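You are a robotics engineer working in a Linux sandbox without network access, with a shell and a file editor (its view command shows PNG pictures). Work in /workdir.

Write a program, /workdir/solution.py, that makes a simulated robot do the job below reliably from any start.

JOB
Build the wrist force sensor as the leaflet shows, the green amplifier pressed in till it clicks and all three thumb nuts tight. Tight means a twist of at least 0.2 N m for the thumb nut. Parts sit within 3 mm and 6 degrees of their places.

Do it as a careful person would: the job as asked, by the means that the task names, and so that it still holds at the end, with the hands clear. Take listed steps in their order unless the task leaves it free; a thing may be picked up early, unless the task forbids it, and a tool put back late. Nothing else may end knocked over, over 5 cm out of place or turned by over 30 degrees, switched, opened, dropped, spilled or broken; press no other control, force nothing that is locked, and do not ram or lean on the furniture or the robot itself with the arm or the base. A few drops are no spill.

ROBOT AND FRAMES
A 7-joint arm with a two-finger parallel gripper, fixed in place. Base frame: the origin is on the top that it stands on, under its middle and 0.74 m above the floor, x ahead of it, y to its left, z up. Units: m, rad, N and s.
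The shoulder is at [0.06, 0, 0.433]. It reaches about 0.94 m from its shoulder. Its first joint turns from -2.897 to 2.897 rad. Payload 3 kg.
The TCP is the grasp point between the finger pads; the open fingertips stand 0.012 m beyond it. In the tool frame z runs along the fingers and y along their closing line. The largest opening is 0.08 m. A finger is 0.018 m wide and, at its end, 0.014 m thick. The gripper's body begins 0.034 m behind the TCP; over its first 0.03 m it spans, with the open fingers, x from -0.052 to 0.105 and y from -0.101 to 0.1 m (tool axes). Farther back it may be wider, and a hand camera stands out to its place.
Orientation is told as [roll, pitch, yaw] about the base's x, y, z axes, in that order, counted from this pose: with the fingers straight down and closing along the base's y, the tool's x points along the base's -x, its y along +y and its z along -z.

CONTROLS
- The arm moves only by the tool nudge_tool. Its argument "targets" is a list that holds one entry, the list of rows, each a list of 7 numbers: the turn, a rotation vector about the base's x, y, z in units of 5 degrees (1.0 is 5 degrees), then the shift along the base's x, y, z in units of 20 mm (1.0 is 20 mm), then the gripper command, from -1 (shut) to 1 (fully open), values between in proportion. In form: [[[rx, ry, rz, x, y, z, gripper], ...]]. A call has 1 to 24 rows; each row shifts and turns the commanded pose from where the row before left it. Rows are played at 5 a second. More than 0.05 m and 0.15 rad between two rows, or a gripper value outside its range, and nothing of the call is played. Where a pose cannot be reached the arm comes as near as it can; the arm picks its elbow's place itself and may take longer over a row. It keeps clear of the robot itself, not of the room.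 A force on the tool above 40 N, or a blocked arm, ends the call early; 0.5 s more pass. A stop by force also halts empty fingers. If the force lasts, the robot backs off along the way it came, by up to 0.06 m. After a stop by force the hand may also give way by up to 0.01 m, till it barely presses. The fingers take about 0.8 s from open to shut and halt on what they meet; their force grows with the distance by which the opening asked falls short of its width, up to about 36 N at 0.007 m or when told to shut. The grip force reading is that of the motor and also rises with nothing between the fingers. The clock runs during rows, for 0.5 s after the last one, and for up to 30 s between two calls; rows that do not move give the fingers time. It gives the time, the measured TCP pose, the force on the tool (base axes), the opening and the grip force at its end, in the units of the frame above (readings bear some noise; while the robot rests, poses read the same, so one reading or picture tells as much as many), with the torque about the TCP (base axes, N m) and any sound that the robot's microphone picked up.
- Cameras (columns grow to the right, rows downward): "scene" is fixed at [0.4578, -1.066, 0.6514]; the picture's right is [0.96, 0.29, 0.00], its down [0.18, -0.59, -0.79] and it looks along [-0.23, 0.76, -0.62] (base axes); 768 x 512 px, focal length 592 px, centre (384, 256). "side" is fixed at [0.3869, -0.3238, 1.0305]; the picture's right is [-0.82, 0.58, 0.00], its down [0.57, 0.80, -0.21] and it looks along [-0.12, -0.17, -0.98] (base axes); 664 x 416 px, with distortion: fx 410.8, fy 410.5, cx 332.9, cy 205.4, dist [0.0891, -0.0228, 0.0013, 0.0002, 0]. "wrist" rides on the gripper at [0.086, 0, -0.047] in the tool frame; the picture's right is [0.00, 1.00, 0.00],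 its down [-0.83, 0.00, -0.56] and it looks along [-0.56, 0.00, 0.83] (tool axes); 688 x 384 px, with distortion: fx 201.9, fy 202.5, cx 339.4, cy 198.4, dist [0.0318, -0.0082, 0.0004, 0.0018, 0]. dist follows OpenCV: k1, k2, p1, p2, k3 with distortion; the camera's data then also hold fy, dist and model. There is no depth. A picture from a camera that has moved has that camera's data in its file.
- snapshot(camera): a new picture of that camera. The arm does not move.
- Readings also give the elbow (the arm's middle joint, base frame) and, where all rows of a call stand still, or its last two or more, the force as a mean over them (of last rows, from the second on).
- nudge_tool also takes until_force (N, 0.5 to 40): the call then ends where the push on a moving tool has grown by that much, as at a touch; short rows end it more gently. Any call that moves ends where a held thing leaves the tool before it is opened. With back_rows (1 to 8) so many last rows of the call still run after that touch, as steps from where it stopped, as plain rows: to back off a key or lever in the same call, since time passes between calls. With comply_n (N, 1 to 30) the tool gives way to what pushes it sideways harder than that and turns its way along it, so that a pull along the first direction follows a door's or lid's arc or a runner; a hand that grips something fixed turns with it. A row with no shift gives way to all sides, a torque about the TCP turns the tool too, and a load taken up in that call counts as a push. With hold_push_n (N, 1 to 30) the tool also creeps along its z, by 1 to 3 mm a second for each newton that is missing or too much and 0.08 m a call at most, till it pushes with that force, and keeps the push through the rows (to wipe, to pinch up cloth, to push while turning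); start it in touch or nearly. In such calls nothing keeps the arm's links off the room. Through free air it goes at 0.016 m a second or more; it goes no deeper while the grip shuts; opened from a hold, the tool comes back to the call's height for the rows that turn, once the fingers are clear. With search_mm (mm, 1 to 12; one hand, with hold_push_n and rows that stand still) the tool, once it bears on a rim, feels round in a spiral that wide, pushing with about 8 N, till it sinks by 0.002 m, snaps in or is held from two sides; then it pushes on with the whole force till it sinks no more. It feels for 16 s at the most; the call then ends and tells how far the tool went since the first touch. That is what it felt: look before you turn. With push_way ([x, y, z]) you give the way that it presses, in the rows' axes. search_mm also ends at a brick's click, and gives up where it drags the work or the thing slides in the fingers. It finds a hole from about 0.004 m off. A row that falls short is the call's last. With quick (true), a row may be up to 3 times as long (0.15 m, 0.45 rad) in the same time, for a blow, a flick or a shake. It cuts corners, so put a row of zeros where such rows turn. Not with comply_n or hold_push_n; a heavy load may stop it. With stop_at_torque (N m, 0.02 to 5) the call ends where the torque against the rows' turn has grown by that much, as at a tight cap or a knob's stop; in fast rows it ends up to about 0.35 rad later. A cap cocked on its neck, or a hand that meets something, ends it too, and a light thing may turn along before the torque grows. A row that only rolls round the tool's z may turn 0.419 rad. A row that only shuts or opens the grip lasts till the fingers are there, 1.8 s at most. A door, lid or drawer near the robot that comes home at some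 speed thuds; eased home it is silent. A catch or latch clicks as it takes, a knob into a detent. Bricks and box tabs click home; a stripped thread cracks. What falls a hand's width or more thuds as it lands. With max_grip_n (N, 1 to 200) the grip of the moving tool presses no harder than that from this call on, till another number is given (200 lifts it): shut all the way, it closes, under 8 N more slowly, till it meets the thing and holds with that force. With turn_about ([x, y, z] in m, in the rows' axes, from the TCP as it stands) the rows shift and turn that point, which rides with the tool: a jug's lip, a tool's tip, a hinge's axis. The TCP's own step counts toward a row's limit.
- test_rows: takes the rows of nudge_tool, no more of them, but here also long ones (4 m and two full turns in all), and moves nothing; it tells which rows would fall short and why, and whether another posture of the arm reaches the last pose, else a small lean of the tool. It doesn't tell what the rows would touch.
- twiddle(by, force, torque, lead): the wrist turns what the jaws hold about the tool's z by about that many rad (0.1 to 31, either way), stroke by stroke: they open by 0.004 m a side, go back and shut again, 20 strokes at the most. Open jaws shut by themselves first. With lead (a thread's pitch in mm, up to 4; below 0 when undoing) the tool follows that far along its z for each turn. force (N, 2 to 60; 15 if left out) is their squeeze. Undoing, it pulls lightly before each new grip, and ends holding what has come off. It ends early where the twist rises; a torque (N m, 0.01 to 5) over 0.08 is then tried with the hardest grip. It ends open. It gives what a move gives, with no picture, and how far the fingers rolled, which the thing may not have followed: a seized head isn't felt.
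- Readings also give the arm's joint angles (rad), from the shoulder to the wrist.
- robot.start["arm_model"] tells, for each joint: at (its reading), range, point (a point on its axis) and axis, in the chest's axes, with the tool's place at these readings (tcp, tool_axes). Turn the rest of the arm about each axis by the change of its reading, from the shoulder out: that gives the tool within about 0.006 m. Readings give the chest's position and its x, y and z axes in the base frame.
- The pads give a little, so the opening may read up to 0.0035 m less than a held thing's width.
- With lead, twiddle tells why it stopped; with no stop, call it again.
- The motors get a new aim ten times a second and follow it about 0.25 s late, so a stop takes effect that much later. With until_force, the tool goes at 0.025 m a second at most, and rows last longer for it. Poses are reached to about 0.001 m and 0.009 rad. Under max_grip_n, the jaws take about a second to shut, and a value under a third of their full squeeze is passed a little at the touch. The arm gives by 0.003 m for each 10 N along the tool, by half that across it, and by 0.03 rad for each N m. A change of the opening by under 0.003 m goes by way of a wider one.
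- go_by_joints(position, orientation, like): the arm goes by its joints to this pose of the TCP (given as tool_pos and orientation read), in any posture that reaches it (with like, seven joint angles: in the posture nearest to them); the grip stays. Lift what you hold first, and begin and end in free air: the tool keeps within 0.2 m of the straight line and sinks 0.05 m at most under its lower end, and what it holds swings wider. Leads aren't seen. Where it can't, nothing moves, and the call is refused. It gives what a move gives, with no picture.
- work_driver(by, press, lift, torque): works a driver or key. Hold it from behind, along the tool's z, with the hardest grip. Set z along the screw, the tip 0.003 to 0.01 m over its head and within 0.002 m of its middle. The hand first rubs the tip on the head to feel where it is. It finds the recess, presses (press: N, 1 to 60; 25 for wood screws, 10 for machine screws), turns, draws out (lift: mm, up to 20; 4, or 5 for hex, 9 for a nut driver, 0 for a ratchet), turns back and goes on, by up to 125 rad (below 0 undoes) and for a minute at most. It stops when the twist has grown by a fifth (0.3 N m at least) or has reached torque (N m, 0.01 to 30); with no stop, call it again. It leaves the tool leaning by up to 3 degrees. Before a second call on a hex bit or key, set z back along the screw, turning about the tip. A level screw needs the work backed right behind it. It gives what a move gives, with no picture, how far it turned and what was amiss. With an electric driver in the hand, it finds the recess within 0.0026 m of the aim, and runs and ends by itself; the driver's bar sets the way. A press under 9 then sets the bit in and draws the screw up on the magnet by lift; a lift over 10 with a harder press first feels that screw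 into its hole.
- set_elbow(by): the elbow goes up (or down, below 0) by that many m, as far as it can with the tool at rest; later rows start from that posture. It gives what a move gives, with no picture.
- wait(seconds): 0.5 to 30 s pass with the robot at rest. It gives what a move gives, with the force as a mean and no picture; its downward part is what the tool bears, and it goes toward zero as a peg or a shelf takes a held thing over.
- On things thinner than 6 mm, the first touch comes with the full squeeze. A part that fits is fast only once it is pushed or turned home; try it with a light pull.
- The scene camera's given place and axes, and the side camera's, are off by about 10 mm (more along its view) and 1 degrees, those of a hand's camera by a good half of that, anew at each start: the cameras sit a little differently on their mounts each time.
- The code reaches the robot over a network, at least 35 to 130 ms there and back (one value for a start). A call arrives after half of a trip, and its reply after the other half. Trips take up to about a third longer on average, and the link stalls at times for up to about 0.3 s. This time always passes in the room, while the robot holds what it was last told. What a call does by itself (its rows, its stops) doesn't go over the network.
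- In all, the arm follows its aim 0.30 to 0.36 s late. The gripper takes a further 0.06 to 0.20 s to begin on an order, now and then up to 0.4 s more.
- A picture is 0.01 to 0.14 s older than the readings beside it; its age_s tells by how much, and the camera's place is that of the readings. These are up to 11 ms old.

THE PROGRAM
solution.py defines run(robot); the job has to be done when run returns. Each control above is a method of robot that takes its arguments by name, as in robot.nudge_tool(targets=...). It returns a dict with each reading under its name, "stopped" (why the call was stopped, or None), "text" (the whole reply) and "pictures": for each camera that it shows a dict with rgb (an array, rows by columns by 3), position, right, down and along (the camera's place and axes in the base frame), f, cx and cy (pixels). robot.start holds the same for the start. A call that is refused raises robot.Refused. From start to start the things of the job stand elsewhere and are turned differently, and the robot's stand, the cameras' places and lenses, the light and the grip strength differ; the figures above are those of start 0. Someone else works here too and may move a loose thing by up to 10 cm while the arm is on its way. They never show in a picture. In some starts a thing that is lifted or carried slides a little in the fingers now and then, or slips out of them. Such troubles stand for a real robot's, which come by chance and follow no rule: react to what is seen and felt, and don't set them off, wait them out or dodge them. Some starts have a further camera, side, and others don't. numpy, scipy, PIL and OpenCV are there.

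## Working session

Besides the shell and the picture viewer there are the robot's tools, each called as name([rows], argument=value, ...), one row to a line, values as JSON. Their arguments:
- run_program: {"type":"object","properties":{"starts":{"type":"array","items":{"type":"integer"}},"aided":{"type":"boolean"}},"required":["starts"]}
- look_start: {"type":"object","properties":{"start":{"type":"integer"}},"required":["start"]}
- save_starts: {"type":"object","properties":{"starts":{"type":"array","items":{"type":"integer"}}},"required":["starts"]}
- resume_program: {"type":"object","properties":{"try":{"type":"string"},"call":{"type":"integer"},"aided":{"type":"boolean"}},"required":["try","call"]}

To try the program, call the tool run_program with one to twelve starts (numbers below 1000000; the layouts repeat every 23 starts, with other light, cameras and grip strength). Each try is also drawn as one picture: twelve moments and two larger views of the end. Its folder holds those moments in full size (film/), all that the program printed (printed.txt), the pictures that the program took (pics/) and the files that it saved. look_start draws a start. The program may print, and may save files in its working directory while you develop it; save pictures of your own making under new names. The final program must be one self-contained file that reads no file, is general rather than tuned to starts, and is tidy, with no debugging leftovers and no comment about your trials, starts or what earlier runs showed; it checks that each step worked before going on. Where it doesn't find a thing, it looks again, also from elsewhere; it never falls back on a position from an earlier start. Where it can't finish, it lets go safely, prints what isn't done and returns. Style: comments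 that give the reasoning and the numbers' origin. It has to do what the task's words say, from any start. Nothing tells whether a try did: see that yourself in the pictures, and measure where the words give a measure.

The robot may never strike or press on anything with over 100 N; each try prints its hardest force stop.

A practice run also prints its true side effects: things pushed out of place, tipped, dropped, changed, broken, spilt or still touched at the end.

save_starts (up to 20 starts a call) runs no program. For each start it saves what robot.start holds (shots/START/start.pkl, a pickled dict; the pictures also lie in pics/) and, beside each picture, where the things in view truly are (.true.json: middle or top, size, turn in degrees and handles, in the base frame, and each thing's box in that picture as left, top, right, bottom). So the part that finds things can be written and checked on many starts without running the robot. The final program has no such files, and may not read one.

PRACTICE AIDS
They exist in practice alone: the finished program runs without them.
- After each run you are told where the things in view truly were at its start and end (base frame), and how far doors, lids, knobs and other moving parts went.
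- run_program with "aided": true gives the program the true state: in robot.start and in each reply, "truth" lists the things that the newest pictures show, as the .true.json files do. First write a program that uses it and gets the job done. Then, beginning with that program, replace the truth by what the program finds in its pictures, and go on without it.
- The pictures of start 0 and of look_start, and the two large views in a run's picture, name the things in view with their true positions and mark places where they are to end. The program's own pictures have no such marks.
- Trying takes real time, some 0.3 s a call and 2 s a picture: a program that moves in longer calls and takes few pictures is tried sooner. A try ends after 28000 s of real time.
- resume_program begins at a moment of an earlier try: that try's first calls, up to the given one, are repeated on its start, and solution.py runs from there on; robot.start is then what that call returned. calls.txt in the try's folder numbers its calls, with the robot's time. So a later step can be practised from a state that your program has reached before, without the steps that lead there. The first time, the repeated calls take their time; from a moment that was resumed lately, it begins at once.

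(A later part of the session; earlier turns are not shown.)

```bash
cd /workdir; cat src/20_arm.py
```

```text
# ---------------------------------------------------------------- the arm

FINGERS_DOWN = np.diag([-1.0, 1.0, -1.0])   # the tool's axes at orientation zero
SHOULDER = np.array([0.06, 0.0])
TIP = 12 * MM        # the fingertips stand this far beyond the TCP
TRAVEL_Z = 0.135     # TCP height at which a held part clears the studs and the robot's stand
HOVER_Z = 0.095      # TCP height at which the empty fingers just clear the studs
GATE = 0.35          # from this radius on, every posture reaches and the hand can spin freely


def attitude(yaw, lean=0.0):
    """Tool axes with a level closing line. A lean above zero raises the camera."""
    return Rotation.from_euler("yz", np.transpose([lean, yaw])).as_matrix() @ FINGERS_DOWN


def yaw_and_lean(axes):
    yaw = np.arctan2(-axes[0, 1], axes[1, 1])
    return np.array([yaw, np.arctan2(-axes[:2, 2] @ heading(yaw), -axes[2, 2])])


def polar(p):
    return apart(p, SHOULDER), bearing(SHOULDER, p)


def gate(p):
    """The nearest place, p itself or outward of it, from which the arm may travel."""
    radius, angle = polar(p)
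    return point(SHOULDER + max(radius, GATE) * heading(angle), p[2])


def rolled(joints):
    return abs(joints[4]) > 1.2


def over(p, joints):
    """Where the arm arrives for p. With the forearm rolled, it can come straight down anywhere."""
    above = point(p, max(p[2], TRAVEL_Z))
    return above if rolled(joints) else gate(above)


class Kinematics:
    """The arm's model, used to choose postures that stay off the joints' ends."""

    def __init__(self, start):
        model = start["arm_model"]
        chest = np.array(start["chest position"])
        self.home = np.array(model["at"])
        self.low, self.high = np.array(model["range"]).T
        self.points = np.array(model["point"]) + chest
        self.axes = np.array(model["axis"]) / np.linalg.norm(model["axis"], axis=1)[:, None]
        self.tcp = np.array(model["tcp"]) + chest
        self.tool = np.array(model["tool_axes"]).T

    def forward(self, joints):
        """TCP, tool axes and Jacobian."""
        turns = Rotation.from_rotvec(self.axes * (joints - self.home)[:, None]).as_matrix()
        rot, shift = np.eye(3), np.zeros(3)
        axes, points = [], []
        for turn, axis, p in zip(turns, self.axes, self.points):
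            axes.append(rot @ axis)
            points.append(rot @ p + shift)
            shift = shift + rot @ (p - turn @ p)
            rot = rot @ turn
        tcp = rot @ self.tcp + shift
        return tcp, rot @ self.tool, np.r_[np.cross(axes, tcp - points).T, np.transpose(axes)]

    def solve(self, p, axes, seed):
        """Joints near seed for this pose, or None. The fifth joint keeps closest to its seed."""
        weight = np.array([1, 1, 1, 0.2, 0.2, 0.2])
        pull = np.diag([1, 0.2, 2, 0.2, 6, 0.2, 0.2]) * 2e-6
        joints = np.clip(seed, self.low, self.high)
        for _ in range(40):
            at, now, jacobian = self.forward(joints)
            error = weight * np.r_[p - at, Rotation.from_matrix(axes @ now.T).as_rotvec()]
            jacobian = jacobian * weight[:, None]
            step = np.linalg.solve(jacobian.T @ jacobian + pull + 0.02 * (error @ error) * np.eye(7),
                                   jacobian.T @ error + pull @ (seed - joints))
            joints = np.clip(joints + step / max(1, np.abs(step).max() / 0.3), self.low, self.high)
            if np.abs(step).max() < 1e-3:
                break
        return joints if np.linalg.norm(error) < 2 * MM else None

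    def margin(self, joints):
        return min((joints - self.low).min(), (self.high - joints).min())

    def seed(self, p, axes):
        """Roughly the plain posture: elbow up, and the wrist on the shoulder's side of the hand."""
        angle, middle = polar(p)[1], (self.low[6] + self.high[6]) / 2
        return np.array([angle, 0.4, 0, 2.5, 0, 0.2, middle + wrap(angle - yaw_and_lean(axes)[0] - middle)])

    def chain(self, poses, joints):
        """The joints at each of these poses in turn, or None if one is out of reach from the one before."""
        chain = []
        for p, axes in poses:
            joints = self.solve(p, axes, joints)
            if joints is None or self.margin(joints) < 0.08:
                return None
            chain.append(joints)
        return chain

    def posture(self, places, axes):
        """Joints over the first of these places, from which they can all be reached, or None.

        The plain posture cannot come nearer than about 0.29 m. There the forearm is rolled to put
        the wrist outside, to that side for which the last joint can make up.
        """
        plain = self.seed(places[0], axes)
        roll = 2.3 * np.sign(plain[6] - (self.low[6] + self.high[6]) / 2)
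        for seed in (plain, plain + roll * np.array([0, 0, 0, 0, 1, 0, -1])):
            chain = self.chain([(p, axes) for p in (over(places[0], seed), *places)], seed)
            if chain and all(abs(joints[4] - seed[4]) < 0.7 for joints in chain):
                return chain[0]
        return None

    def unrolled(self, joints):
        """The plain posture at the gate outside this rolled one, with the hand turned much the same."""
        at, axes, _ = self.forward(joints)
        seed = self.seed(at, axes)
        seed[6] = np.clip(joints[6] + joints[4], self.low[6] + 0.2, self.high[6] - 0.2)
        return self.solve(gate(at), attitude(seed[0] - seed[6], yaw_and_lean(axes)[1]), seed)

    def legs(self, first, last):
        """Cuts a level move into short legs, since a long one by the joints strays from its way."""
        start, goal = self.forward(first)[0], self.forward(last)[0]
        (r0, b0), (r1, b1) = polar(start), polar(goal)
        count = int(np.ceil(max(0.1, abs(r1 - r0) / 0.18, abs(last[4] - first[4]) / 1.0)))
        for share in np.arange(1, count) / count:
            seed = first + share * (last - first)
            via = point(SHOULDER + (r0 + share * (r1 - r0)) * heading(b0 + share * (b1 - b0)), goal[2])
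            joints = self.solve(via, self.forward(seed)[1], seed)
            yield seed if joints is None or np.abs(joints - seed).max() > 0.6 else joints
        yield last


class Arm:
    """Keeps the commanded pose (aim), as the rows of a nudge count from it."""

    def __init__(self, robot):
        self.robot = robot
        self.kinematics = Kinematics(robot.start)
        self.reading = robot.start
        self.aim, self.aim_axes = self.at, self.axes
        self.jaw = 1.0
        self.holding = None   # the width of what the fingers hold
        self.snapped = False

    @property
    def at(self):
        return np.array(self.reading["tool_pos"])

    @property
    def axes(self):
        return Rotation.from_euler("xyz", self.reading["orientation"]).as_matrix() @ FINGERS_DOWN

    @property
    def joints(self):
        return np.array(self.reading["joint angles"])

    @property
    def width(self):
        return self.reading["gripper_width"]

    @property
    def force(self):
        return np.array(self.reading.get("mean force", self.reading["ft_force"]))

    def call(self, control, **arguments):
        self.reading = getattr(self.robot, control)(**arguments)
        text = self.reading["text"]
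        self.snapped |= any("heard" in line and ("snap" in line or "click" in line) for line in text.splitlines())
        if self.reading["stopped"] or "out of reach" in text or "hold_push_n" in arguments:
            self.aim, self.aim_axes = self.at, self.axes
        if self.holding and ("left the tool" in text or self.width < 0.4 * self.holding):
            self.holding = None
            raise Dropped
        return self.reading

    def follow(self, poses, step=0.025, still=0, **options):
        """Goes straight from pose to pose, step metres a row. Tells whether it got there unhindered."""
        rows, last, last_axes = [], self.aim, self.aim_axes
        for p, axes in poses:
            shift, turn = p - last, Rotation.from_matrix(axes @ last_axes.T).as_rotvec()
            count = int(np.ceil(max(np.linalg.norm(shift) / step, np.linalg.norm(turn) / 0.13) - 0.004))
            if count:
                rows += [[*(turn / count / (5 * DEG)).tolist(), *(shift / count / 0.02).tolist(), self.jaw]] * count
                last, last_axes = p, axes
        rows += [[0.0] * 6 + [self.jaw]] * still
        for first in range(0, len(rows), 24):
            reply = self.call("nudge_tool", targets=[rows[first:first + 24]], **options)
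            if reply["stopped"] or "out of reach" in reply["text"]:
                return False
        self.aim, self.aim_axes = last, last_axes
        return True

    def move(self, p, axes=None, **options):
        start, start_axes = self.aim, self.aim_axes
        if self.follow([(p, start_axes if axes is None else axes)], **options):
            return True
        if axes is None and "on the row's line" in self.reading["text"]:   # a touch leaves the aim on that line
            way = (p - start) / np.linalg.norm(p - start)
            self.aim, self.aim_axes = start + way * ((self.at - start) @ way), start_axes
        return False

    def shift(self, by, **options):
        return self.move(self.aim + by, **options)

    def rise(self, z):
        return self.move(point(self.aim, max(self.aim[2], z)))

    def settle(self, p):
        """The joints stick, and leave the tool up to 1 mm off its aim: aim off until it is there."""
        for _ in range(4):
            if apart(p, self.at) < 0.45 * MM or np.linalg.norm(self.force) > 4:
                break
            self.shift(0.6 * point(p - self.at, 0).clip(-2 * MM, 2 * MM), still=1)

    def roll(self, angle, step, **options):
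        """Turns the hand about its own z, step radians a row. Tells whether it got there unhindered."""
        count = int(np.ceil(abs(angle) / step))
        turn = self.aim_axes[:, 2] * angle
        self.aim_axes = Rotation.from_rotvec(turn).as_matrix() @ self.aim_axes
        row = [*(turn / count / (5 * DEG)).tolist(), 0.0, 0.0, 0.0, self.jaw]
        return not self.call("nudge_tool", targets=[[row] * count], **options)["stopped"]

    def pause(self, rows=2, **options):
        return self.call("nudge_tool", targets=[[[0.0] * 6 + [self.jaw]] * rows], **options)

    def open(self, opening):
        self.holding = None
        self.jaw = float(np.clip(opening / 0.04 - 1, -1, 1))
        self.pause()

    def grip(self, force):
        self.jaw = -1.0
        self.pause(max_grip_n=force)

    def swing(self, joints):
        """Goes by the joints to this posture, keeping its height."""
        if joints is None:
            return False
        for leg in self.kinematics.legs(self.joints, joints):
            p, axes, _ = self.kinematics.forward(leg)
            orientation = Rotation.from_matrix(axes @ FINGERS_DOWN).as_euler("xyz")
            try:
                self.call("go_by_joints", position=p.tolist(), orientation=orientation.tolist(), like=leg.tolist())
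            except self.robot.Refused:
                return False
            if self.reading["stopped"]:
                return False
            self.aim, self.aim_axes = p, axes
        return True

    def withdraw(self, z):
        """Rises, and goes out to the gate in the plain posture."""
        if rolled(self.joints) and not (self.rise(TRAVEL_Z) and self.swing(self.kinematics.unrolled(self.joints))):
            return False
        return self.rise(HOVER_Z) and self.move(gate(point(self.aim, z)))

    def travel(self, p, axes, joints, z=TRAVEL_Z):
        """Goes round the robot's foot, no lower than z, to a pose in free air by the posture chosen for it."""
        plain = self.kinematics.unrolled(joints) if rolled(joints) else joints
        if plain is None:
            return False
        place, turn, _ = self.kinematics.forward(plain)
        z = max(z, place[2], self.aim[2])
        stages = [self.kinematics.solve(point(place, z), turn, plain)] if z > place[2] + 10 * MM else []
        stages += [plain, joints] if rolled(joints) else [plain]
        return self.withdraw(z) and all(map(self.swing, stages)) and self.move(p, axes)
```

```bash
cd /workdir; cat src/70_build.py
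```

```text
# ---------------------------------------------------------------- the work

SURVEY_Z = 0.31                # TCP heights for a wide view, over the leaflet,
CLOSE_Z = HOVER_Z + 10 * MM    # and for a close one, over the studs
TOUCH = 5                      # N; a guarded move ends at this push, well above the 0.5 N of noise
LIGHT, FIRM = 15, 200          # N of grip: enough for the small parts, and all there is
TIGHT = 0.2                    # N m, as the task asks
STROKE = 4.0                   # rad; the last joint has 5.7
ATTEMPTS = 8


def hand_yaws(seat, held):
    """The hand's yaws that suit a part's seat and leave the fingers room between the studs."""
    if seat.kind is RING:   # the inner finger goes down between a stud and a cell
        return seat.yaw + np.add.outer(THIRDS, (-28 * DEG, 28 * DEG)).ravel() + np.copysign(90 * DEG, held.middle[1])
    if seat.kind is PLATE:
        return seat.yaw + THIRDS - held.moved(np.zeros(3), FINGERS_DOWN).yaw
    return seat.yaw + np.array([0, np.pi])


def sits(part, seat):
    """Whether a located part is in its seat. One that is caught on the way in is 4 mm too high at least."""
    return part.tilt < 20 * DEG and apart(part.xy, seat.xy) < 3 * MM and part.middle[2] < seat.middle[2] + 2.5 * MM


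class Builder:
    def __init__(self, robot):
        self.robot = robot
        self.arm = Arm(robot)
        self.mount = np.zeros(6)
        self.bench = None
        self.held = None   # the part in the fingers, in the tool's frame

    # ------------------------------------------------------------ getting about and looking

    def travel(self, p, axes, joints):
        """Goes high enough that a held part, which hangs 33 mm under the TCP, passes over all on the way."""
        ceiling = self.bench.ceiling(self.arm.aim, p) if self.bench else 0
        return joints is not None and self.arm.travel(p, axes, joints, max(TRAVEL_Z, ceiling + 0.045))

    def look(self):
        """A picture from the hand. It may be older than the pose given with it, so the arm rests first."""
        arm = self.arm
        arm.call("wait", seconds=0.5)
        picture = self.robot.snapshot(camera="wrist")["pictures"]["wrist"]
        return View(picture, self.mount, arm.at + arm.axes @ (11 * MM, 0, TIP + 2 * MM))

    def look_round(self, xy, z):
        """Four views, a quarter turn apart, each from a little to one side."""
        views = []
        turns = np.array([-90, 0, 90, 180]) * DEG
        asides = [0.08] * 4 if z == SURVEY_Z else [0.04, -0.04] * 2
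        for turn, aside in zip(turns if self.arm.joints[6] > -0.8 else turns[::-1], asides):
            yaw = polar(xy)[1] + turn
            place, axes = gate(point(xy + aside * heading(yaw + 90 * DEG), z)), attitude(yaw)
            if self.bench:
                place[2] += max(0, self.bench.lift_needed(hand_points(0.08) @ axes.T + place, 10 * MM))
            if self.travel(place, axes, self.arm.kinematics.posture([place], axes)):
                views.append(self.look())
        return views

    def flange_places(self):
        """Where the flange may be: by the fixed cameras, and then by the hand's from over each part of the bench."""
        fixed = [View(picture) for name, picture in self.robot.start["pictures"].items() if name != "wrist"]
        yield from (xy for _, xy in sorted(sum(map(flange_guesses, fixed), []), key=lambda guess: -guess[0])[:2])
        for angle in (-50 * DEG, 0, 50 * DEG):
            guesses = sum(map(flange_guesses, self.look_round(SHOULDER + 0.45 * heading(angle), SURVEY_Z)), [])
            yield from (xy for _, xy in sorted(guesses, key=lambda guess: -guess[0])[:1])

    def survey(self):
        """Measures the flange and the hand's camera, lists the parts, and maps what else stands about."""
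        self.arm.rise(SURVEY_Z)
        for guess in self.flange_places():
            try:
                views = self.look_round(guess, SURVEY_Z)
                centre = calibrate(views, guess)[0]
                views += self.look_round(centre, CLOSE_Z)
                centre, yaw, self.mount = calibrate(views, centre)
            except Trouble:
                continue
            self.bench = Bench(centre, yaw)
            for view in views:
                self.bench.notice(view)
            self.bench.map_clutter(views)
            P('RES flange', np.round(centre * 1000, 2), np.degrees(yaw), np.round(self.mount * 1000, 1))  #DEV
            P('RES parts', len(self.bench.parts), [(p.kind.name[-4:], np.round(p.xy * 1000).tolist()) for p in self.bench.parts])  #DEV
            return
        raise Trouble("the flange is not to be found")

    def find_sensor_again(self):
        """The flange stands loose, so it is measured anew after a part would not go in."""
        bench = self.bench
        if not bench.fitted:
            return self.survey()
        before, top = np.r_[bench.centre, bench.yaw], KINDS.index(bench.fitted[-1][0])

        def shape(values, view):
            bench.centre, bench.yaw = values[:2], values[2]
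            seats = [bench.seat(kind, number) for kind, number in bench.fitted if kind in KINDS[max(1, top - 2):]]
            rims = [(seat.xy, seat.kind.radius, seat.foot + seat.kind.height) for seat in seats]
            if top < KINDS.index(RING):
                rims += [(bench.centre, DISC_R, DISC_Z), (bench.centre, RIM_R, RIM_Z)]
            return np.concatenate([far_arc(view, *rim) for rim in rims])

        views = self.look_round(bench.centre, TRAVEL_Z)
        values, share = fit(views, shape, before, [3 * MM, 3 * MM, 2 * DEG], (8, 5, 3, 2)) if views else (before, 0)
        P('RES recentre', np.round((values - before) * (1000, 1000, 1 / DEG), 2), round(share, 2))  #DEV
        values = values if share > 0.4 else before
        bench.centre, bench.yaw = values[:2], values[2]

    def seek(self, kind, near=None):
        """Lists one more part of this kind, however it lies. Looks close by first, and then all over the bench."""
        bench = self.bench
        angles = polar(bench.centre)[1] + np.array([0, 40, -40, 80, -80]) * DEG
        places = [] if near is None else [(near, True), (near, False)]
        places += [(SHOULDER + reach * heading(angle), False) for reach in (GATE, 0.6) for angle in angles]
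        for xy, close in places:
            for _ in range(3):
                aloft = kind in LARGE or apart(xy, bench.centre) < 0.1   # it may lie on top of the studs
                views = self.look_round(xy, CLOSE_Z + 0.04 * aloft if close else SURVEY_Z)
                for view in views:
                    bench.forget_gone(view)
                part = locate(views, kind, xy, bench.centre, bench.known()) if views else None
                if part is None:
                    break
                if close and apart(part.xy, xy) < 0.05:
                    bench.parts.append(part)
                    truth_of(self, part)  #DEV
                    return
                xy, close = part.xy, True
        raise Trouble(f"a {kind.name} is not to be found")

    def shows(self, seat):
        """Whether the hand's camera sees a part in this seat."""
        view = self.look()
        P('RES shows', seat.kind.name, round(Evidence([view], seat.kind, []).likeness(seat), 2))  #DEV
        return Evidence([view], seat.kind, []).likeness(seat) > 0.0

    # ------------------------------------------------------------ taking, carrying and putting down

    def choose(self, kind, yaw):
        """The next part of this kind and its grasp. One that has fallen comes first, as it may be in the way."""
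        bench = self.bench
        if not any(part.kind is kind for part in bench.parts):
            self.seek(kind)
        for part in sorted(bench.parts, key=lambda part: (part.stands, apart(part.xy, bench.centre))):
            grasp = plan_grasp(bench, self.arm, part, yaw) if part.kind is kind else None
            if grasp:
                return part, grasp
        raise Trouble(f"the hand cannot get at a {kind.name}")

    def approach(self, part, grasp):
        """Comes over the part and measures it. Gives the part and its grasp, or None if it is not there."""
        arm, bench, kind = self.arm, self.bench, part.kind
        for _ in range(3):
            P('RES plan', kind.name, np.round(part.middle * 1000, 1), round(part.tilt / DEG), np.degrees([grasp.yaw, grasp.lean]).round(), round(grasp.opening, 4), round(grasp.cost, 2), grasp.joints.round(1))  #DEV
            arm.open(grasp.opening)
            if not self.travel(grasp.hover, grasp.axes, grasp.joints):
                return None
            if not part.stands:   # it has just been located, from all sides
                return part, grasp
            view = self.look()
            bench.notice(view)
            listed = [other for other in bench.parts if other.kind is kind and apart(other.xy, part.xy) < 0.02]
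            if not listed:
                return None
            bench.parts.remove(listed[0])
            part = measure(view, listed[0])
            if part is None:
                return self.seek(kind, listed[0].xy)
            bench.parts.append(part)
            last, grasp = grasp, plan_grasp(bench, arm, part, grasp.yaw)
            if grasp is None:
                return None
            if np.linalg.norm(grasp.hover - last.hover) < 15 * MM and abs(wrap(grasp.yaw - last.yaw)) < 50 * DEG:
                break
        return (part, grasp) if apart(grasp.hover, arm.aim) < 20 * MM else None

    def take(self, part, grasp):
        """Goes down round the part and grips it. Tells whether the fingers have met something of its width."""
        arm, kind = self.arm, part.kind
        self.bench.parts.remove(part)
        arm.open(grasp.opening)
        if arm.move(grasp.hover, grasp.axes) and arm.move(grasp.tcp, step=0.005, until_force=TOUCH):
            arm.grip(FIRM if kind in LARGE else LIGHT)
            P('RES grip', kind.name, round(arm.width * 1000, 1), round(grasp.width * 1000, 1), arm.reading['finger_force'])  #DEV
            if abs(arm.width + 0.7 * MM - grasp.width) < 2.8 * MM:   # the pads give a little
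                arm.holding = arm.width
                held = part.moved(-arm.axes.T @ arm.at, arm.axes.T)
                middle = held.middle * (1, 0, 1)   # the fingers have drawn it between them
                middle[1] = np.copysign(RING_WALL, held.middle[1]) if kind is RING else 0
                self.held = Part(kind, middle, held.axes)
                truth_held(self)  #DEV
                return True
            arm.open(grasp.opening)
        arm.move(grasp.hover, grasp.axes)
        self.seek(kind, part.xy)
        return False

    def let_go(self):
        arm = self.arm
        self.held = None
        arm.open(arm.width + 7 * MM)
        arm.move(point(arm.aim, max(arm.aim[2] + 0.05, TRAVEL_Z)), step=0.015)

    def lift(self):
        """Lifts the held part clear, and brings the arm into its plain posture."""
        arm, kinematics = self.arm, self.arm.kinematics
        postures = [arm.joints]
        if rolled(arm.joints) and (plain := kinematics.unrolled(arm.joints)) is not None:
            postures += kinematics.legs(arm.joints, plain)
        poses = [(arm.aim, arm.aim_axes)] + [kinematics.forward(joints)[:2] for ends in zip(postures, postures[1:])
                                             for joints in np.linspace(*ends, 6)]
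        points = np.array([p + load_points(arm, self.held) @ axes.T for p, axes in poses])
        rise = self.bench.lift_needed(points, margin_for(self.held.kind) * (1 + rolled(arm.joints))).max()
        if not arm.shift(max(rise, 0) * UP, step=0.005, until_force=15) and arm.force[2] < -8:
            raise Dropped   # it is held fast, and is not to be forced
        if rolled(arm.joints):
            arm.swing(kinematics.unrolled(arm.joints))

    def carry(self, goals):
        """Takes the held part to above the first of these poses that it can: by a low way, or else a high one."""
        arm = self.arm
        for tcp, axes in goals:
            way = low_way(self.bench, arm, self.held, tcp, axes)
            P('RES way', way and (len(way), [round(p[2] * 1000) for p, _ in way]))  #DEV
            if way:
                if arm.follow(way, step=0.026):
                    return tcp, axes
                break
        for tcp, axes in goals:
            above = point(tcp, TRAVEL_Z)
            P('RES high way')  #DEV
            if self.travel(above, axes, arm.kinematics.posture((above, tcp), axes)):
                return tcp, axes
        raise Trouble(f"the arm finds no way with the {self.held.kind.name}")

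    def put_down(self):
        """Sets the held part down on a free spot, as nearly upright as the hand can lean. Gives the spot."""
        arm = self.arm
        self.lift()
        places = islice(resting_places(self.bench, arm, self.held), 6)
        tcp, axes = self.carry([(place.tcp, place.axes) for place in places])
        P('RES put down', np.round(tcp * 1000), np.degrees(yaw_and_lean(axes)).round())  #DEV
        arm.move(tcp - 4 * MM * UP, step=0.004, until_force=TOUCH)
        xy = (arm.at + arm.axes @ self.held.middle)[:2]
        self.let_go()
        return xy

    # ------------------------------------------------------------ fitting

    def insert(self, seat):
        """Carries the held part to its seat and sets it in. Tells whether it has gone home."""
        arm, kind = self.arm, seat.kind

        def goals():
            yaws = sorted(hand_yaws(seat, self.held), key=lambda yaw: abs(wrap(yaw - yaw_and_lean(arm.aim_axes)[0])))
            return [(seat.middle - attitude(yaw) @ self.held.middle, attitude(yaw)) for yaw in yaws]

        self.lift()
        tcp, axes = self.carry(goals())
        if kind is PLATE:   # held by its round boss, it may have turned in the fingers
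            self.held = plate_in_hand(self.look(), self.held, arm.at, arm.axes)
            tcp, axes = goals()[0]
            arm.move(point(tcp, arm.aim[2]), axes)
        entry = tcp + (kind.entry - kind.seat + 3 * MM) * UP
        if arm.move(entry, step=0.005, until_force=TOUCH):
            arm.settle(entry)
            truth_held(self, seat)  #DEV
            arm.move(point(arm.aim, tcp[2] - 3 * MM), step=0.002, until_force=TOUCH)
        P('RES down', kind.name, np.round((arm.at - tcp) * 1000, 2), arm.force, arm.snapped)  #DEV
        if kind is NUT:   # it only rests on the stud's tip; turning will tell more
            return arm.at[2] < tcp[2] + 5 * MM
        if not arm.snapped if kind is AMPLIFIER else arm.at[2] > tcp[2] + 1.8 * MM:
            arm.grip(FIRM)
            arm.pause(hold_push_n=20 if kind is AMPLIFIER else 10, search_mm=4)
            P('RES search', kind.name, np.round((arm.at - tcp) * 1000, 2), arm.force, arm.snapped)  #DEV
        if kind is AMPLIFIER:
            return arm.snapped
        # A part may have slid down the fingers by over 3 mm; one that is caught on a rim is 6 mm short.
        return -3 * MM < arm.at[2] - tcp[2] < 4 * MM

    def tighten(self, seat):
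        """Runs the held nut down its stud, stroke by stroke, and tightens it. Tells whether it is home and tight.

        The light grip slips before it could harm anything; only the last, slow turn is made with a firm one.
        """
        arm = self.arm
        top = arm.aim[2]
        home = point(arm.at, NUT_HOME + NUT.height / 2 + self.held.middle[2])
        turned = 0.0
        for _ in range(24):
            stroke = min(STROKE, arm.kinematics.high[6] - 0.6 - arm.joints[6])
            if stroke > 0.5 and not arm.roll(stroke, 0.4, stop_at_torque=0.08):
                arm.grip(FIRM)
                arm.roll(0.8, 0.04, stop_at_torque=TIGHT + 0.07)
                twist = np.mean([arm.pause(1)["torque"][2] for _ in range(3)])
                P('RES twist', round(twist, 3), round(turned, 1), np.round((arm.at - home) * 1000, 1))  #DEV
                if twist > TIGHT + 0.02:
                    return True
            turned += max(stroke, 0)
            arm.open(NUT.width + 5 * MM)
            arm.roll(arm.kinematics.low[6] + 0.9 - arm.joints[6], 0.4)
            arm.move(point(home, max(home[2], top - turned / (2 * np.pi) * PITCH * MM)), attitude(yaw_and_lean(arm.aim_axes)[0]))
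            arm.grip(LIGHT)
            if arm.width < NUT.width - 4 * MM:
                raise Dropped
        return False

    def attempt(self, kind, number):
        """One go at a step. Tells whether the part is in the sensor; if not, it is on the list again."""
        bench, seat = self.bench, self.bench.seat(kind, number)
        part, grasp = self.choose(kind, seat.yaw)
        seated = sits(part, seat) and (kind is not AMPLIFIER or self.arm.snapped)
        if seated and kind is not NUT:
            bench.parts.remove(part)
            return True
        found = self.approach(part, grasp)
        if not found or not self.take(*found):
            return False
        part, grasp = found
        fit_to_go = part.stands and grasp.lean == 0
        if not (seated or fit_to_go and self.insert(seat)) or kind is NUT and not self.tighten(seat):
            xy = self.put_down()
            if fit_to_go:
                self.find_sensor_again()
            self.seek(kind, xy)
            return False
        self.let_go()
        if self.shows(standing(kind, seat.xy, seat.yaw, NUT_HOME) if kind is NUT else seat):
            return True
        self.seek(kind, seat.xy)
        return False

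    def install(self, kind, number):
        for _ in range(ATTEMPTS):
            try:
                if self.attempt(kind, number):
                    self.bench.fitted.append((kind, number))
                    P('RES fitted', kind.name, number, self.arm.reading['time'])  #DEV
                    return
            except Dropped:
                P('RES DROPPED', kind.name, np.round(self.arm.at * 1000), self.arm.reading['time'])  #DEV
                self.let_go()
                self.seek(kind, self.arm.at[:2])
        raise Trouble(f"a {kind.name} would not go in")

    def leave(self):
        """Puts down whatever is still held, and takes the hand clear."""
        try:
            if self.held:
                self.put_down()
        except (Trouble, Dropped):
            self.arm.shift(-0.15 * UP, step=0.005, until_force=TOUCH) if self.arm.holding else None
            self.let_go()
        self.arm.rise(0.2)


STEPS = [(kind, number) for kind in KINDS for number in range(1 if kind in (AMPLIFIER, *LARGE) else 3)]


def run(robot):
    robot = _Rec(robot)  #DEV
    builder = Builder(robot)
    builder = dev_builder(robot)  #DEV
    try:
        builder.survey()
        for step in STEPS:
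            builder.install(*step)
    except Trouble as trouble:
        done = builder.bench.fitted if builder.bench else []
        print(f"Not done, as {trouble}:", ", ".join(f"{kind.name} {number + 1}" for kind, number in STEPS[len(done):]))
    builder.leave()
```

```bash
cd /workdir; cat src/50_bench.py src/60_plan.py
```

```text
# ---------------------------------------------------------------- what stands where

STAND = np.array([[-0.2, -0.135, 0.0], [0.147, 0.2, 0.1]])   # corners of the stand that carries the robot
KEEP_OFF = 15 * MM     # the arm's controller holds the gripper's body this far from it
MAP_CELL, MAP_HALF = 8 * MM, 0.64
TALLEST = 0.3          # nothing on the bench is as tall, not even the leaflet


def block(*corners):
    """Points about 8 mm apart on the edges of a hand's piece, from its (x, y, z) corners in mm."""
    return np.concatenate([np.linspace(a, b, int(np.linalg.norm(np.subtract(a, b)) / 8) + 2)
                           for a, b in zip(corners, corners[1:] + corners[:1])]) * MM


def slab(x0, x1, half, z):
    return block((x0, -half, z), (x1, -half, z), (x1, half, z), (x0, half, z))


# The hand in the tool's axes, from the robot's data and from pictures of it.
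HAND_BODY = np.concatenate([slab(-15, 15, 101, -34), slab(-5, 5, 101, -34), slab(-19, 19, 101, -50),
                            slab(-25, 25, 101, -72), slab(-30, 30, 101, -92), slab(-52, -34, 17, -43),
                            slab(-52, -34, 17, -64), slab(-52, -34, 17, -85), slab(-55, 55, 60, -130)])
HAND_CAMERA = np.concatenate([block((72, y, -47), (90, y, -37), (105, y, -55), (85, y, -75), (40, y, -100))
                              for y in (-14, 0, 14)])


def finger_points(opening):
    """The fingers are 14 mm thick at their ends and 26 mm at the hand."""
    gap = opening / MM / 2
    finger = np.concatenate([block((-9, gap, z), (9, gap, z), (9, gap + thick, z), (-9, gap + thick, z))
                             for z, thick in ((12, 14), (2, 15), (-10, 19), (-22, 24))])
    return np.concatenate([finger, finger * (1, -1, 1)])


def hand_points(opening):
    return np.concatenate([HAND_BODY, HAND_CAMERA, finger_points(opening)])


def stand_distance(points):
    """From the robot's stand; in plan if the points have no height."""
    low, high = STAND[:, :points.shape[-1]]
    return np.linalg.norm(np.maximum(np.maximum(low - points, points - high), 0), axis=-1)


class Bench:
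    """The sensor as far as it is built, the loose parts, and a map of how high anything else may be."""

    def __init__(self, centre, yaw):
        self.centre, self.yaw = centre, yaw
        self.fitted = []   # kind and number of each part in the sensor
        self.parts = []
        self.grid = level_grid(centre, MAP_HALF, MAP_CELL, 0)
        self.dark = np.zeros(self.grid.shape[:2], bool)
        self.heights = np.full(self.grid.shape[:2], TALLEST, np.float32)
        self.bare = self.clutter = None

    def seat(self, kind, number):
        """A part as it sits in the sensor. The number tells which pocket or stud."""
        yaw = self.yaw + THIRDS[number] + 60 * DEG * (kind in (CELL, CAP))
        radius = {CELL: POCKET_CIRCLE, CAP: POCKET_CIRCLE, BUSH: STUD_CIRCLE, NUT: STUD_CIRCLE}.get(kind, 0)
        foot = NUT_HOME if kind is NUT and (kind, number) in self.fitted else kind.seat
        return standing(kind, self.centre + radius * heading(yaw), yaw, foot)

    def known(self):
        return [self.seat(*place) for place in self.fitted] + self.parts

    def tubes(self, skip=None):
        """The flange and the parts as upright tubes: place, inner and outer radius, top."""
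        flange = [(self.centre, 0, *size) for size in ((RIM_R, RIM_Z), (DISC_R, DISC_Z), (1.5 * SOCKET_HALF, SOCKET_Z))]
        studs = [(self.centre + STUD_CIRCLE * heading(self.yaw + turn), 0, STUD_R, STUD_Z) for turn in THIRDS]
        return flange + studs + [tube for part in self.known() if part is not skip for tube in part.tubes]

    def hidden(self, view):
        """The pixels of the hand, and those of the sensor as it will be when it is built."""
        hidden = np.zeros(view.bench.shape, np.uint8)
        hidden[int(view.finger_row):] = 1
        shape = silhouette(view, self.centre, (RIM_R, 0), (RIM_R, RIM_Z), (DISC_R, NUT_HOME + NUT.height))
        return cv2.fillConvexPoly(hidden, shape.astype(np.int32), 1) > 0

    def forget_gone(self, view):
        """Strikes the parts off the list where this view shows the bare bench."""
        bare = cv2.erode((view.bench & ~self.hidden(view)).astype(np.uint8), np.ones((3, 3)))
        self.parts = [part for part in self.parts if view.sample(bare, part.points).mean() < 0.75]

    def notice(self, view):
        """Brings the list of parts up to date with this view."""
        self.forget_gone(view)
        for new in find_parts(view, self.hidden(view)):
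            # No two parts stand within 20 mm of each other, and some kinds come only once.
            same = [old for old in self.parts if apart(old.xy, new.xy) < 0.02 and old.kind is not RING is not new.kind
                    or old.kind is new.kind and old.kind in (AMPLIFIER, *LARGE)]
            if all(new.detail > 0.8 * old.detail or apart(old.xy, new.xy) > 0.02 for old in same):
                self.parts = [part for part in self.parts if part not in same] + [new]

    def map_clutter(self, views):
        """Wherever a ray runs on to the bare bench, nothing stands as high as that ray."""
        for view in views:
            shown = np.arange(len(view.bench))[:, None] < view.finger_row
            self.dark |= view.sample(((view.warm < -0.12) | (view.bright < -0.6)) & shown, self.grid) > 0.5
            for z in (0.0, 0.03, 0.05, 0.07, 0.1, 0.14, 0.2):
                self.heights[(view.sample(view.bench & shown, self.grid + z * UP) > 0.9) & (self.heights > z)] = z
        # The kit's own parts, and what they hide, are accounted for one by one.
        for xy, radius in [(self.centre, RIM_R)] + [(part.xy, part.kind.radius) for part in self.parts]:
            self.heights[self.distance(xy) < max(radius + 10 * MM, 35 * MM)] = 0
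        self.bare = cv2.morphologyEx((self.heights == 0).astype(np.uint8), cv2.MORPH_OPEN, np.ones((5, 5)))
        top = max(cv2.findContours(self.bare, cv2.RETR_EXTERNAL, cv2.CHAIN_APPROX_SIMPLE)[0], key=cv2.contourArea)
        top = cv2.erode(cv2.fillConvexPoly(np.zeros_like(self.bare), cv2.convexHull(top), 1), np.ones((3, 3)))
        # Beyond the bench's edge, dark is the floor; and the robot's stand is known.
        free = self.dark & (top == 0) | (stand_distance(self.grid[..., :2]) < 20 * MM)
        clutter = cv2.morphologyEx(np.where(free, 0, self.heights), cv2.MORPH_OPEN, np.ones((3, 3)))
        self.clutter = cv2.GaussianBlur(cv2.dilate(clutter, np.ones((3, 3))), (0, 0), 1)

    def distance(self, xy):
        return np.linalg.norm(self.grid[..., :2] - xy, axis=2)

    def clutter_at(self, points):
        return read_pixels(self.clutter, (points[..., :2] - self.grid[0, 0, :2]) / MAP_CELL)

    def intrusion(self, points):
        """The share of these points that lie where something unknown may stand."""
        return np.clip((self.clutter_at(points) - points[:, 2]) / 0.02, 0, 1).mean()

    def ceiling(self, a, b):
        """The tallest unknown thing that the hand, 0.11 m in radius, may pass on its way round the shoulder."""
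        way = arc(SHOULDER, gate(a), gate(b), 0.03)
        return float(self.clutter[np.any([self.distance(xy) < 0.12 for xy in way], axis=0)].max(initial=0))

    def clearance(self, points, skip=None):
        """The least distance from these points to the sensor and to the loose parts."""
        least = 1.0
        for xy, inner, outer, top in self.tubes(skip):
            if apart(xy, points[0]) < 0.3:
                radius = np.hypot(*(points[:, :2] - xy).T)
                aside = np.maximum(radius - outer, inner - radius)
                least = min(least, np.hypot(aside.clip(0), (points[:, 2] - top).clip(0)).min())
        return least

    def lift_needed(self, points, margin):
        """How far each set of points has to rise to pass over everything by the margin.

        Someone may have moved a part unseen, so the tallest one, the ring, is reckoned with everywhere.
        """
        top = np.maximum(self.clutter_at(points), RING.height)
        top[stand_distance(points[..., :2]) < KEEP_OFF + 2 * MM] = STAND[1, 2] + KEEP_OFF
        for xy, _, outer, height in self.tubes():
            if height > RING.height:
                top = np.maximum(top, height * (np.linalg.norm(points[..., :2] - xy, axis=-1) < outer + margin))
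        return (top + margin - points[..., 2]).max(-1)

    def free_spots(self, kind, near):
        """Places on the bare bench within easy reach, the roomiest and nearest first."""
        room = cv2.distanceTransform(self.bare, cv2.DIST_L2, 5) * MAP_CELL
        for xy, _, outer, _ in self.tubes():
            room = np.minimum(room, self.distance(xy) - outer)
        reach = self.distance(SHOULDER)
        score = np.minimum(room - kind.radius, 0.08) - 0.1 * self.distance(near)
        score[(room < kind.radius + 15 * MM) | (reach < GATE + 0.02) | (reach > 0.66)] = -1
        while score.max() > -1:
            xy = self.grid.reshape(-1, 3)[score.argmax(), :2]
            score[self.distance(xy) < 0.05] = -1
            yield xy


# ---------------------------------------------------------------- choosing grasps and ways

# Leaning farther either way, the camera or the hand's back would reach the bench before the fingers.
LEANS = np.array([-25, -15, 0, 15, 30, 40, 50]) * DEG


@dataclass
class Grasp:
    tcp: np.ndarray
    yaw: float
    lean: float
    width: float
    slack: float    # between each open finger and the part
    cost: float = 0.0
    joints: np.ndarray = None

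    @property
    def axes(self):
        return attitude(self.yaw, self.lean)

    @property
    def opening(self):
        return self.width + 2 * self.slack

    @property
    def hover(self):
        """Where the hand comes in from, along the fingers, and takes its close look."""
        return self.tcp - self.axes[:, 2] * (max(HOVER_Z - self.tcp[2], 0.04) if self.lean == 0 else 0.09)


def tilts(axis):
    """How far a held part, with this axis in the tool's frame, is off upright at each of the leans."""
    return np.arccos(np.clip(attitude(0 * LEANS, LEANS)[:, 2] @ axis, -1, 1))


def closing_yaws(part):
    """The hand's yaws at which the pads meet the part squarely."""
    kind, axis = part.kind, part.axes[:, 2]
    if kind is AMPLIFIER:
        return [bearing((0, 0), face) + turn for face in part.axes.T if abs(face[2]) < 0.4
                for turn in (-90 * DEG, 90 * DEG)]
    if kind is PLATE and part.stands:   # so that the fingers end up at least 20 degrees from every stud
        return part.yaw + np.add.outer(np.arange(0, 360, 60), (-10, 0, 10)).ravel() * DEG
    yaws = bearing((0, 0), axis) + np.arange(0, 360, 15) * DEG
    along = abs(axis[:2] @ heading(yaws + 90 * DEG))
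    return yaws[(along < 0.18) | (along > 0.98)]


def grasps(part, lean):
    """Every way of taking the part with this lean: by its usual place if it is about upright, else by its middle."""
    kind = part.kind
    upright = part.tilt < 30 * DEG
    # The point 7 mm behind the fingertips goes on the part; their lowest corner sets the height.
    corner = 7 * MM * np.cos(lean) + 9 * MM * abs(np.sin(lean))
    for yaw in closing_yaws(part):
        axes = attitude(yaw, lean)
        if upright:
            tips = part.middle + (kind.grip - kind.height / 2) * part.axes[:, 2]
            anchor, width = tips + corner / part.axes[2, 2] * part.axes[:, 2], kind.width
        else:
            spread = part.points @ axes[:, 1]
            anchor, width = part.middle + (corner - 5 * MM) * UP, np.ptp(spread)
            anchor += ((spread.max() + spread.min()) / 2 - anchor @ axes[:, 1]) * axes[:, 1]
        for side in (1, -1) if kind is RING else (0,):   # the ring is taken by its wall
            tcp = anchor - (TIP - 7 * MM) * axes[:, 2] - side * RING_WALL * axes[:, 1]
            for slack in (5 * MM, 2.5 * MM):
                yield Grasp(tcp, yaw, lean, width, slack, cost=0.3 * (slack < 3 * MM))


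def rate(bench, grasp, part=None):
    """Adds the cost of tight quarters to the grasp. Tells whether the hand fits in at all."""
    way = np.linspace(grasp.tcp, grasp.hover, 7)[[0, 1, 2, 4, 6], None]
    fingers, body, camera = ((piece @ grasp.axes.T + way).reshape(-1, 3)
                             for piece in (finger_points(grasp.opening), HAND_BODY, HAND_CAMERA))
    bulk = np.concatenate([body, camera])
    room = min(stand_distance(body).min() - KEEP_OFF, stand_distance(np.r_[camera, fingers]).min() - 4 * MM,
               bulk[:, 2].min())
    if room > 1.5 * MM:
        room = min(room, bench.clearance(fingers, part), bench.clearance(bulk) - 2 * MM)
    grasp.cost += max(0, 1 - room / (10 * MM)) * 3 + 30 * bench.intrusion(bulk)
    return room > 1.5 * MM


def plan_grasp(bench, arm, part, yaw):
    """The best grasp within reach, or None.

    A standing part is taken with the hand upright if that fits in, as it must else be set down and taken
    again. A fallen one is taken so that leaning the hand the other way will bring it most nearly upright.
    Of grasps that are much alike, that one wins which is nearest to this yaw and to where the hand is.
    """
    options = [grasp for lean in LEANS for grasp in grasps(part, lean)]
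    for grasp in options:
        grasp.cost += 0.1 * abs(wrap(grasp.yaw - yaw)) + 0.4 * (apart(grasp.hover, arm.aim) > 0.02) + abs(grasp.lean)
        grasp.cost += 5 * (grasp.lean != 0) if part.stands else 10 * tilts(grasp.axes.T @ part.axes[:, 2]).min()
    best = None
    for grasp in sorted(options, key=lambda grasp: grasp.cost):
        least = best.cost if best else np.inf
        if grasp.cost < least and rate(bench, grasp, part) and grasp.cost < least:
            grasp.joints = arm.kinematics.posture((grasp.hover, grasp.tcp), grasp.axes)
            best = best if grasp.joints is None else grasp
    return best


def resting_places(bench, arm, held):
    """Poses in which the hand can put down what it holds, the most nearly upright ones first."""
    yaws = yaw_and_lean(arm.axes)[0] + np.array([0, 45, -45, 90, -90, 135, -135, 180]) * DEG
    for lean in LEANS[np.argsort(tilts(held.axes[:, 2]))[:3]]:
        lowest = (np.concatenate([held.points, finger_points(arm.width)]) @ attitude(0, lean)[2]).min()
        for _, xy in zip(range(8), bench.free_spots(held.kind, arm.at[:2])):
            for yaw in yaws:
                place = Grasp(point(xy - attitude(yaw, lean)[:2] @ held.middle, -lowest), yaw, lean, arm.width, 6 * MM)
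                if rate(bench, place) and place.cost < 2.6:
                    place.joints = arm.kinematics.posture((place.hover, place.tcp), place.axes)
                    if place.joints is not None:
                        yield place


def load_points(arm, held):
    return np.concatenate([hand_points(arm.width), held.points])


def margin_for(kind):
    """A part may slide 4 mm down the fingers; tilting by 5 degrees, a large one dips by 5 mm more."""
    return (12 if kind in LARGE else 6) * MM


def low_way(bench, arm, held, tcp, axes):
    """Poses that carry the held part, as low as is safe, to above this pose; or None.

    A part that slips from low down lands upright and near by. On the sensor it would be hard to get at, so
    the way keeps outside it, with the turn of the hand, and comes in from the nearest side.
    """
    step, radius = 18 * MM, RIM_R + held.kind.radius + 20 * MM
    start, goal = (arm.aim + arm.aim_axes @ held.middle)[:2], (tcp + axes @ held.middle)[:2]

    def outside(xy):
        side = xy if apart(xy, bench.centre) > 10 * MM else start
        return bench.centre + max(radius, apart(xy, bench.centre)) * heading(bearing(bench.centre, side))

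    first, last = yaw_and_lean(arm.aim_axes), yaw_and_lean(axes)
    direct = arc(SHOULDER, outside(start), outside(goal), step)
    within = np.flatnonzero(np.linalg.norm(direct - bench.centre, axis=1) < radius - 5 * MM)
    for long_way in (False, True)[:1 + bool(len(within))]:
        way = direct
        if len(within):
            detour = arc(bench.centre, outside(direct[within[0]]), outside(direct[within[-1]]), step, long_way)
            way = np.concatenate([direct[:within[0]], detour, direct[within[-1] + 1:]])
        out, inward = arc(SHOULDER, start, way[0], step)[:-1], arc(SHOULDER, way[-1], goal, step)[1:]
        turn = wrap(last - first)
        for turn in (turn, turn - (np.copysign(2 * np.pi, turn[0]), 0)):
            shares = np.linspace(0, 1, max(2, len(way), int(abs(turn).max() / 0.12) + 1))
            places = np.transpose([np.interp(shares, np.linspace(0, 1, len(way)), way[:, i]) for i in (0, 1)])
            places = np.concatenate([out, places, inward])
            attitudes = attitude(*(first + np.r_[[0] * len(out), shares, [1] * len(inward)][:, None] * turn).T)
            tcps = np.c_[places - attitudes[:, :2] @ held.middle, np.zeros(len(places))]
            points = np.einsum("nij,mj->nmi", attitudes, load_points(arm, held)) + tcps[:, None]
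            heights = bench.lift_needed(points, margin_for(held.kind))
            heights[0] = max(heights[0], arm.aim[2])
            rows = np.arange(len(heights))   # it climbs ahead of each obstacle, one step a row
            tcps[:, 2] = (heights - step * abs(rows[:, None] - rows)).max(1)
            poses = list(zip(tcps, attitudes))
            if arm.kinematics.chain(poses + [(tcp, axes)], arm.joints):
                return poses
    return None
```

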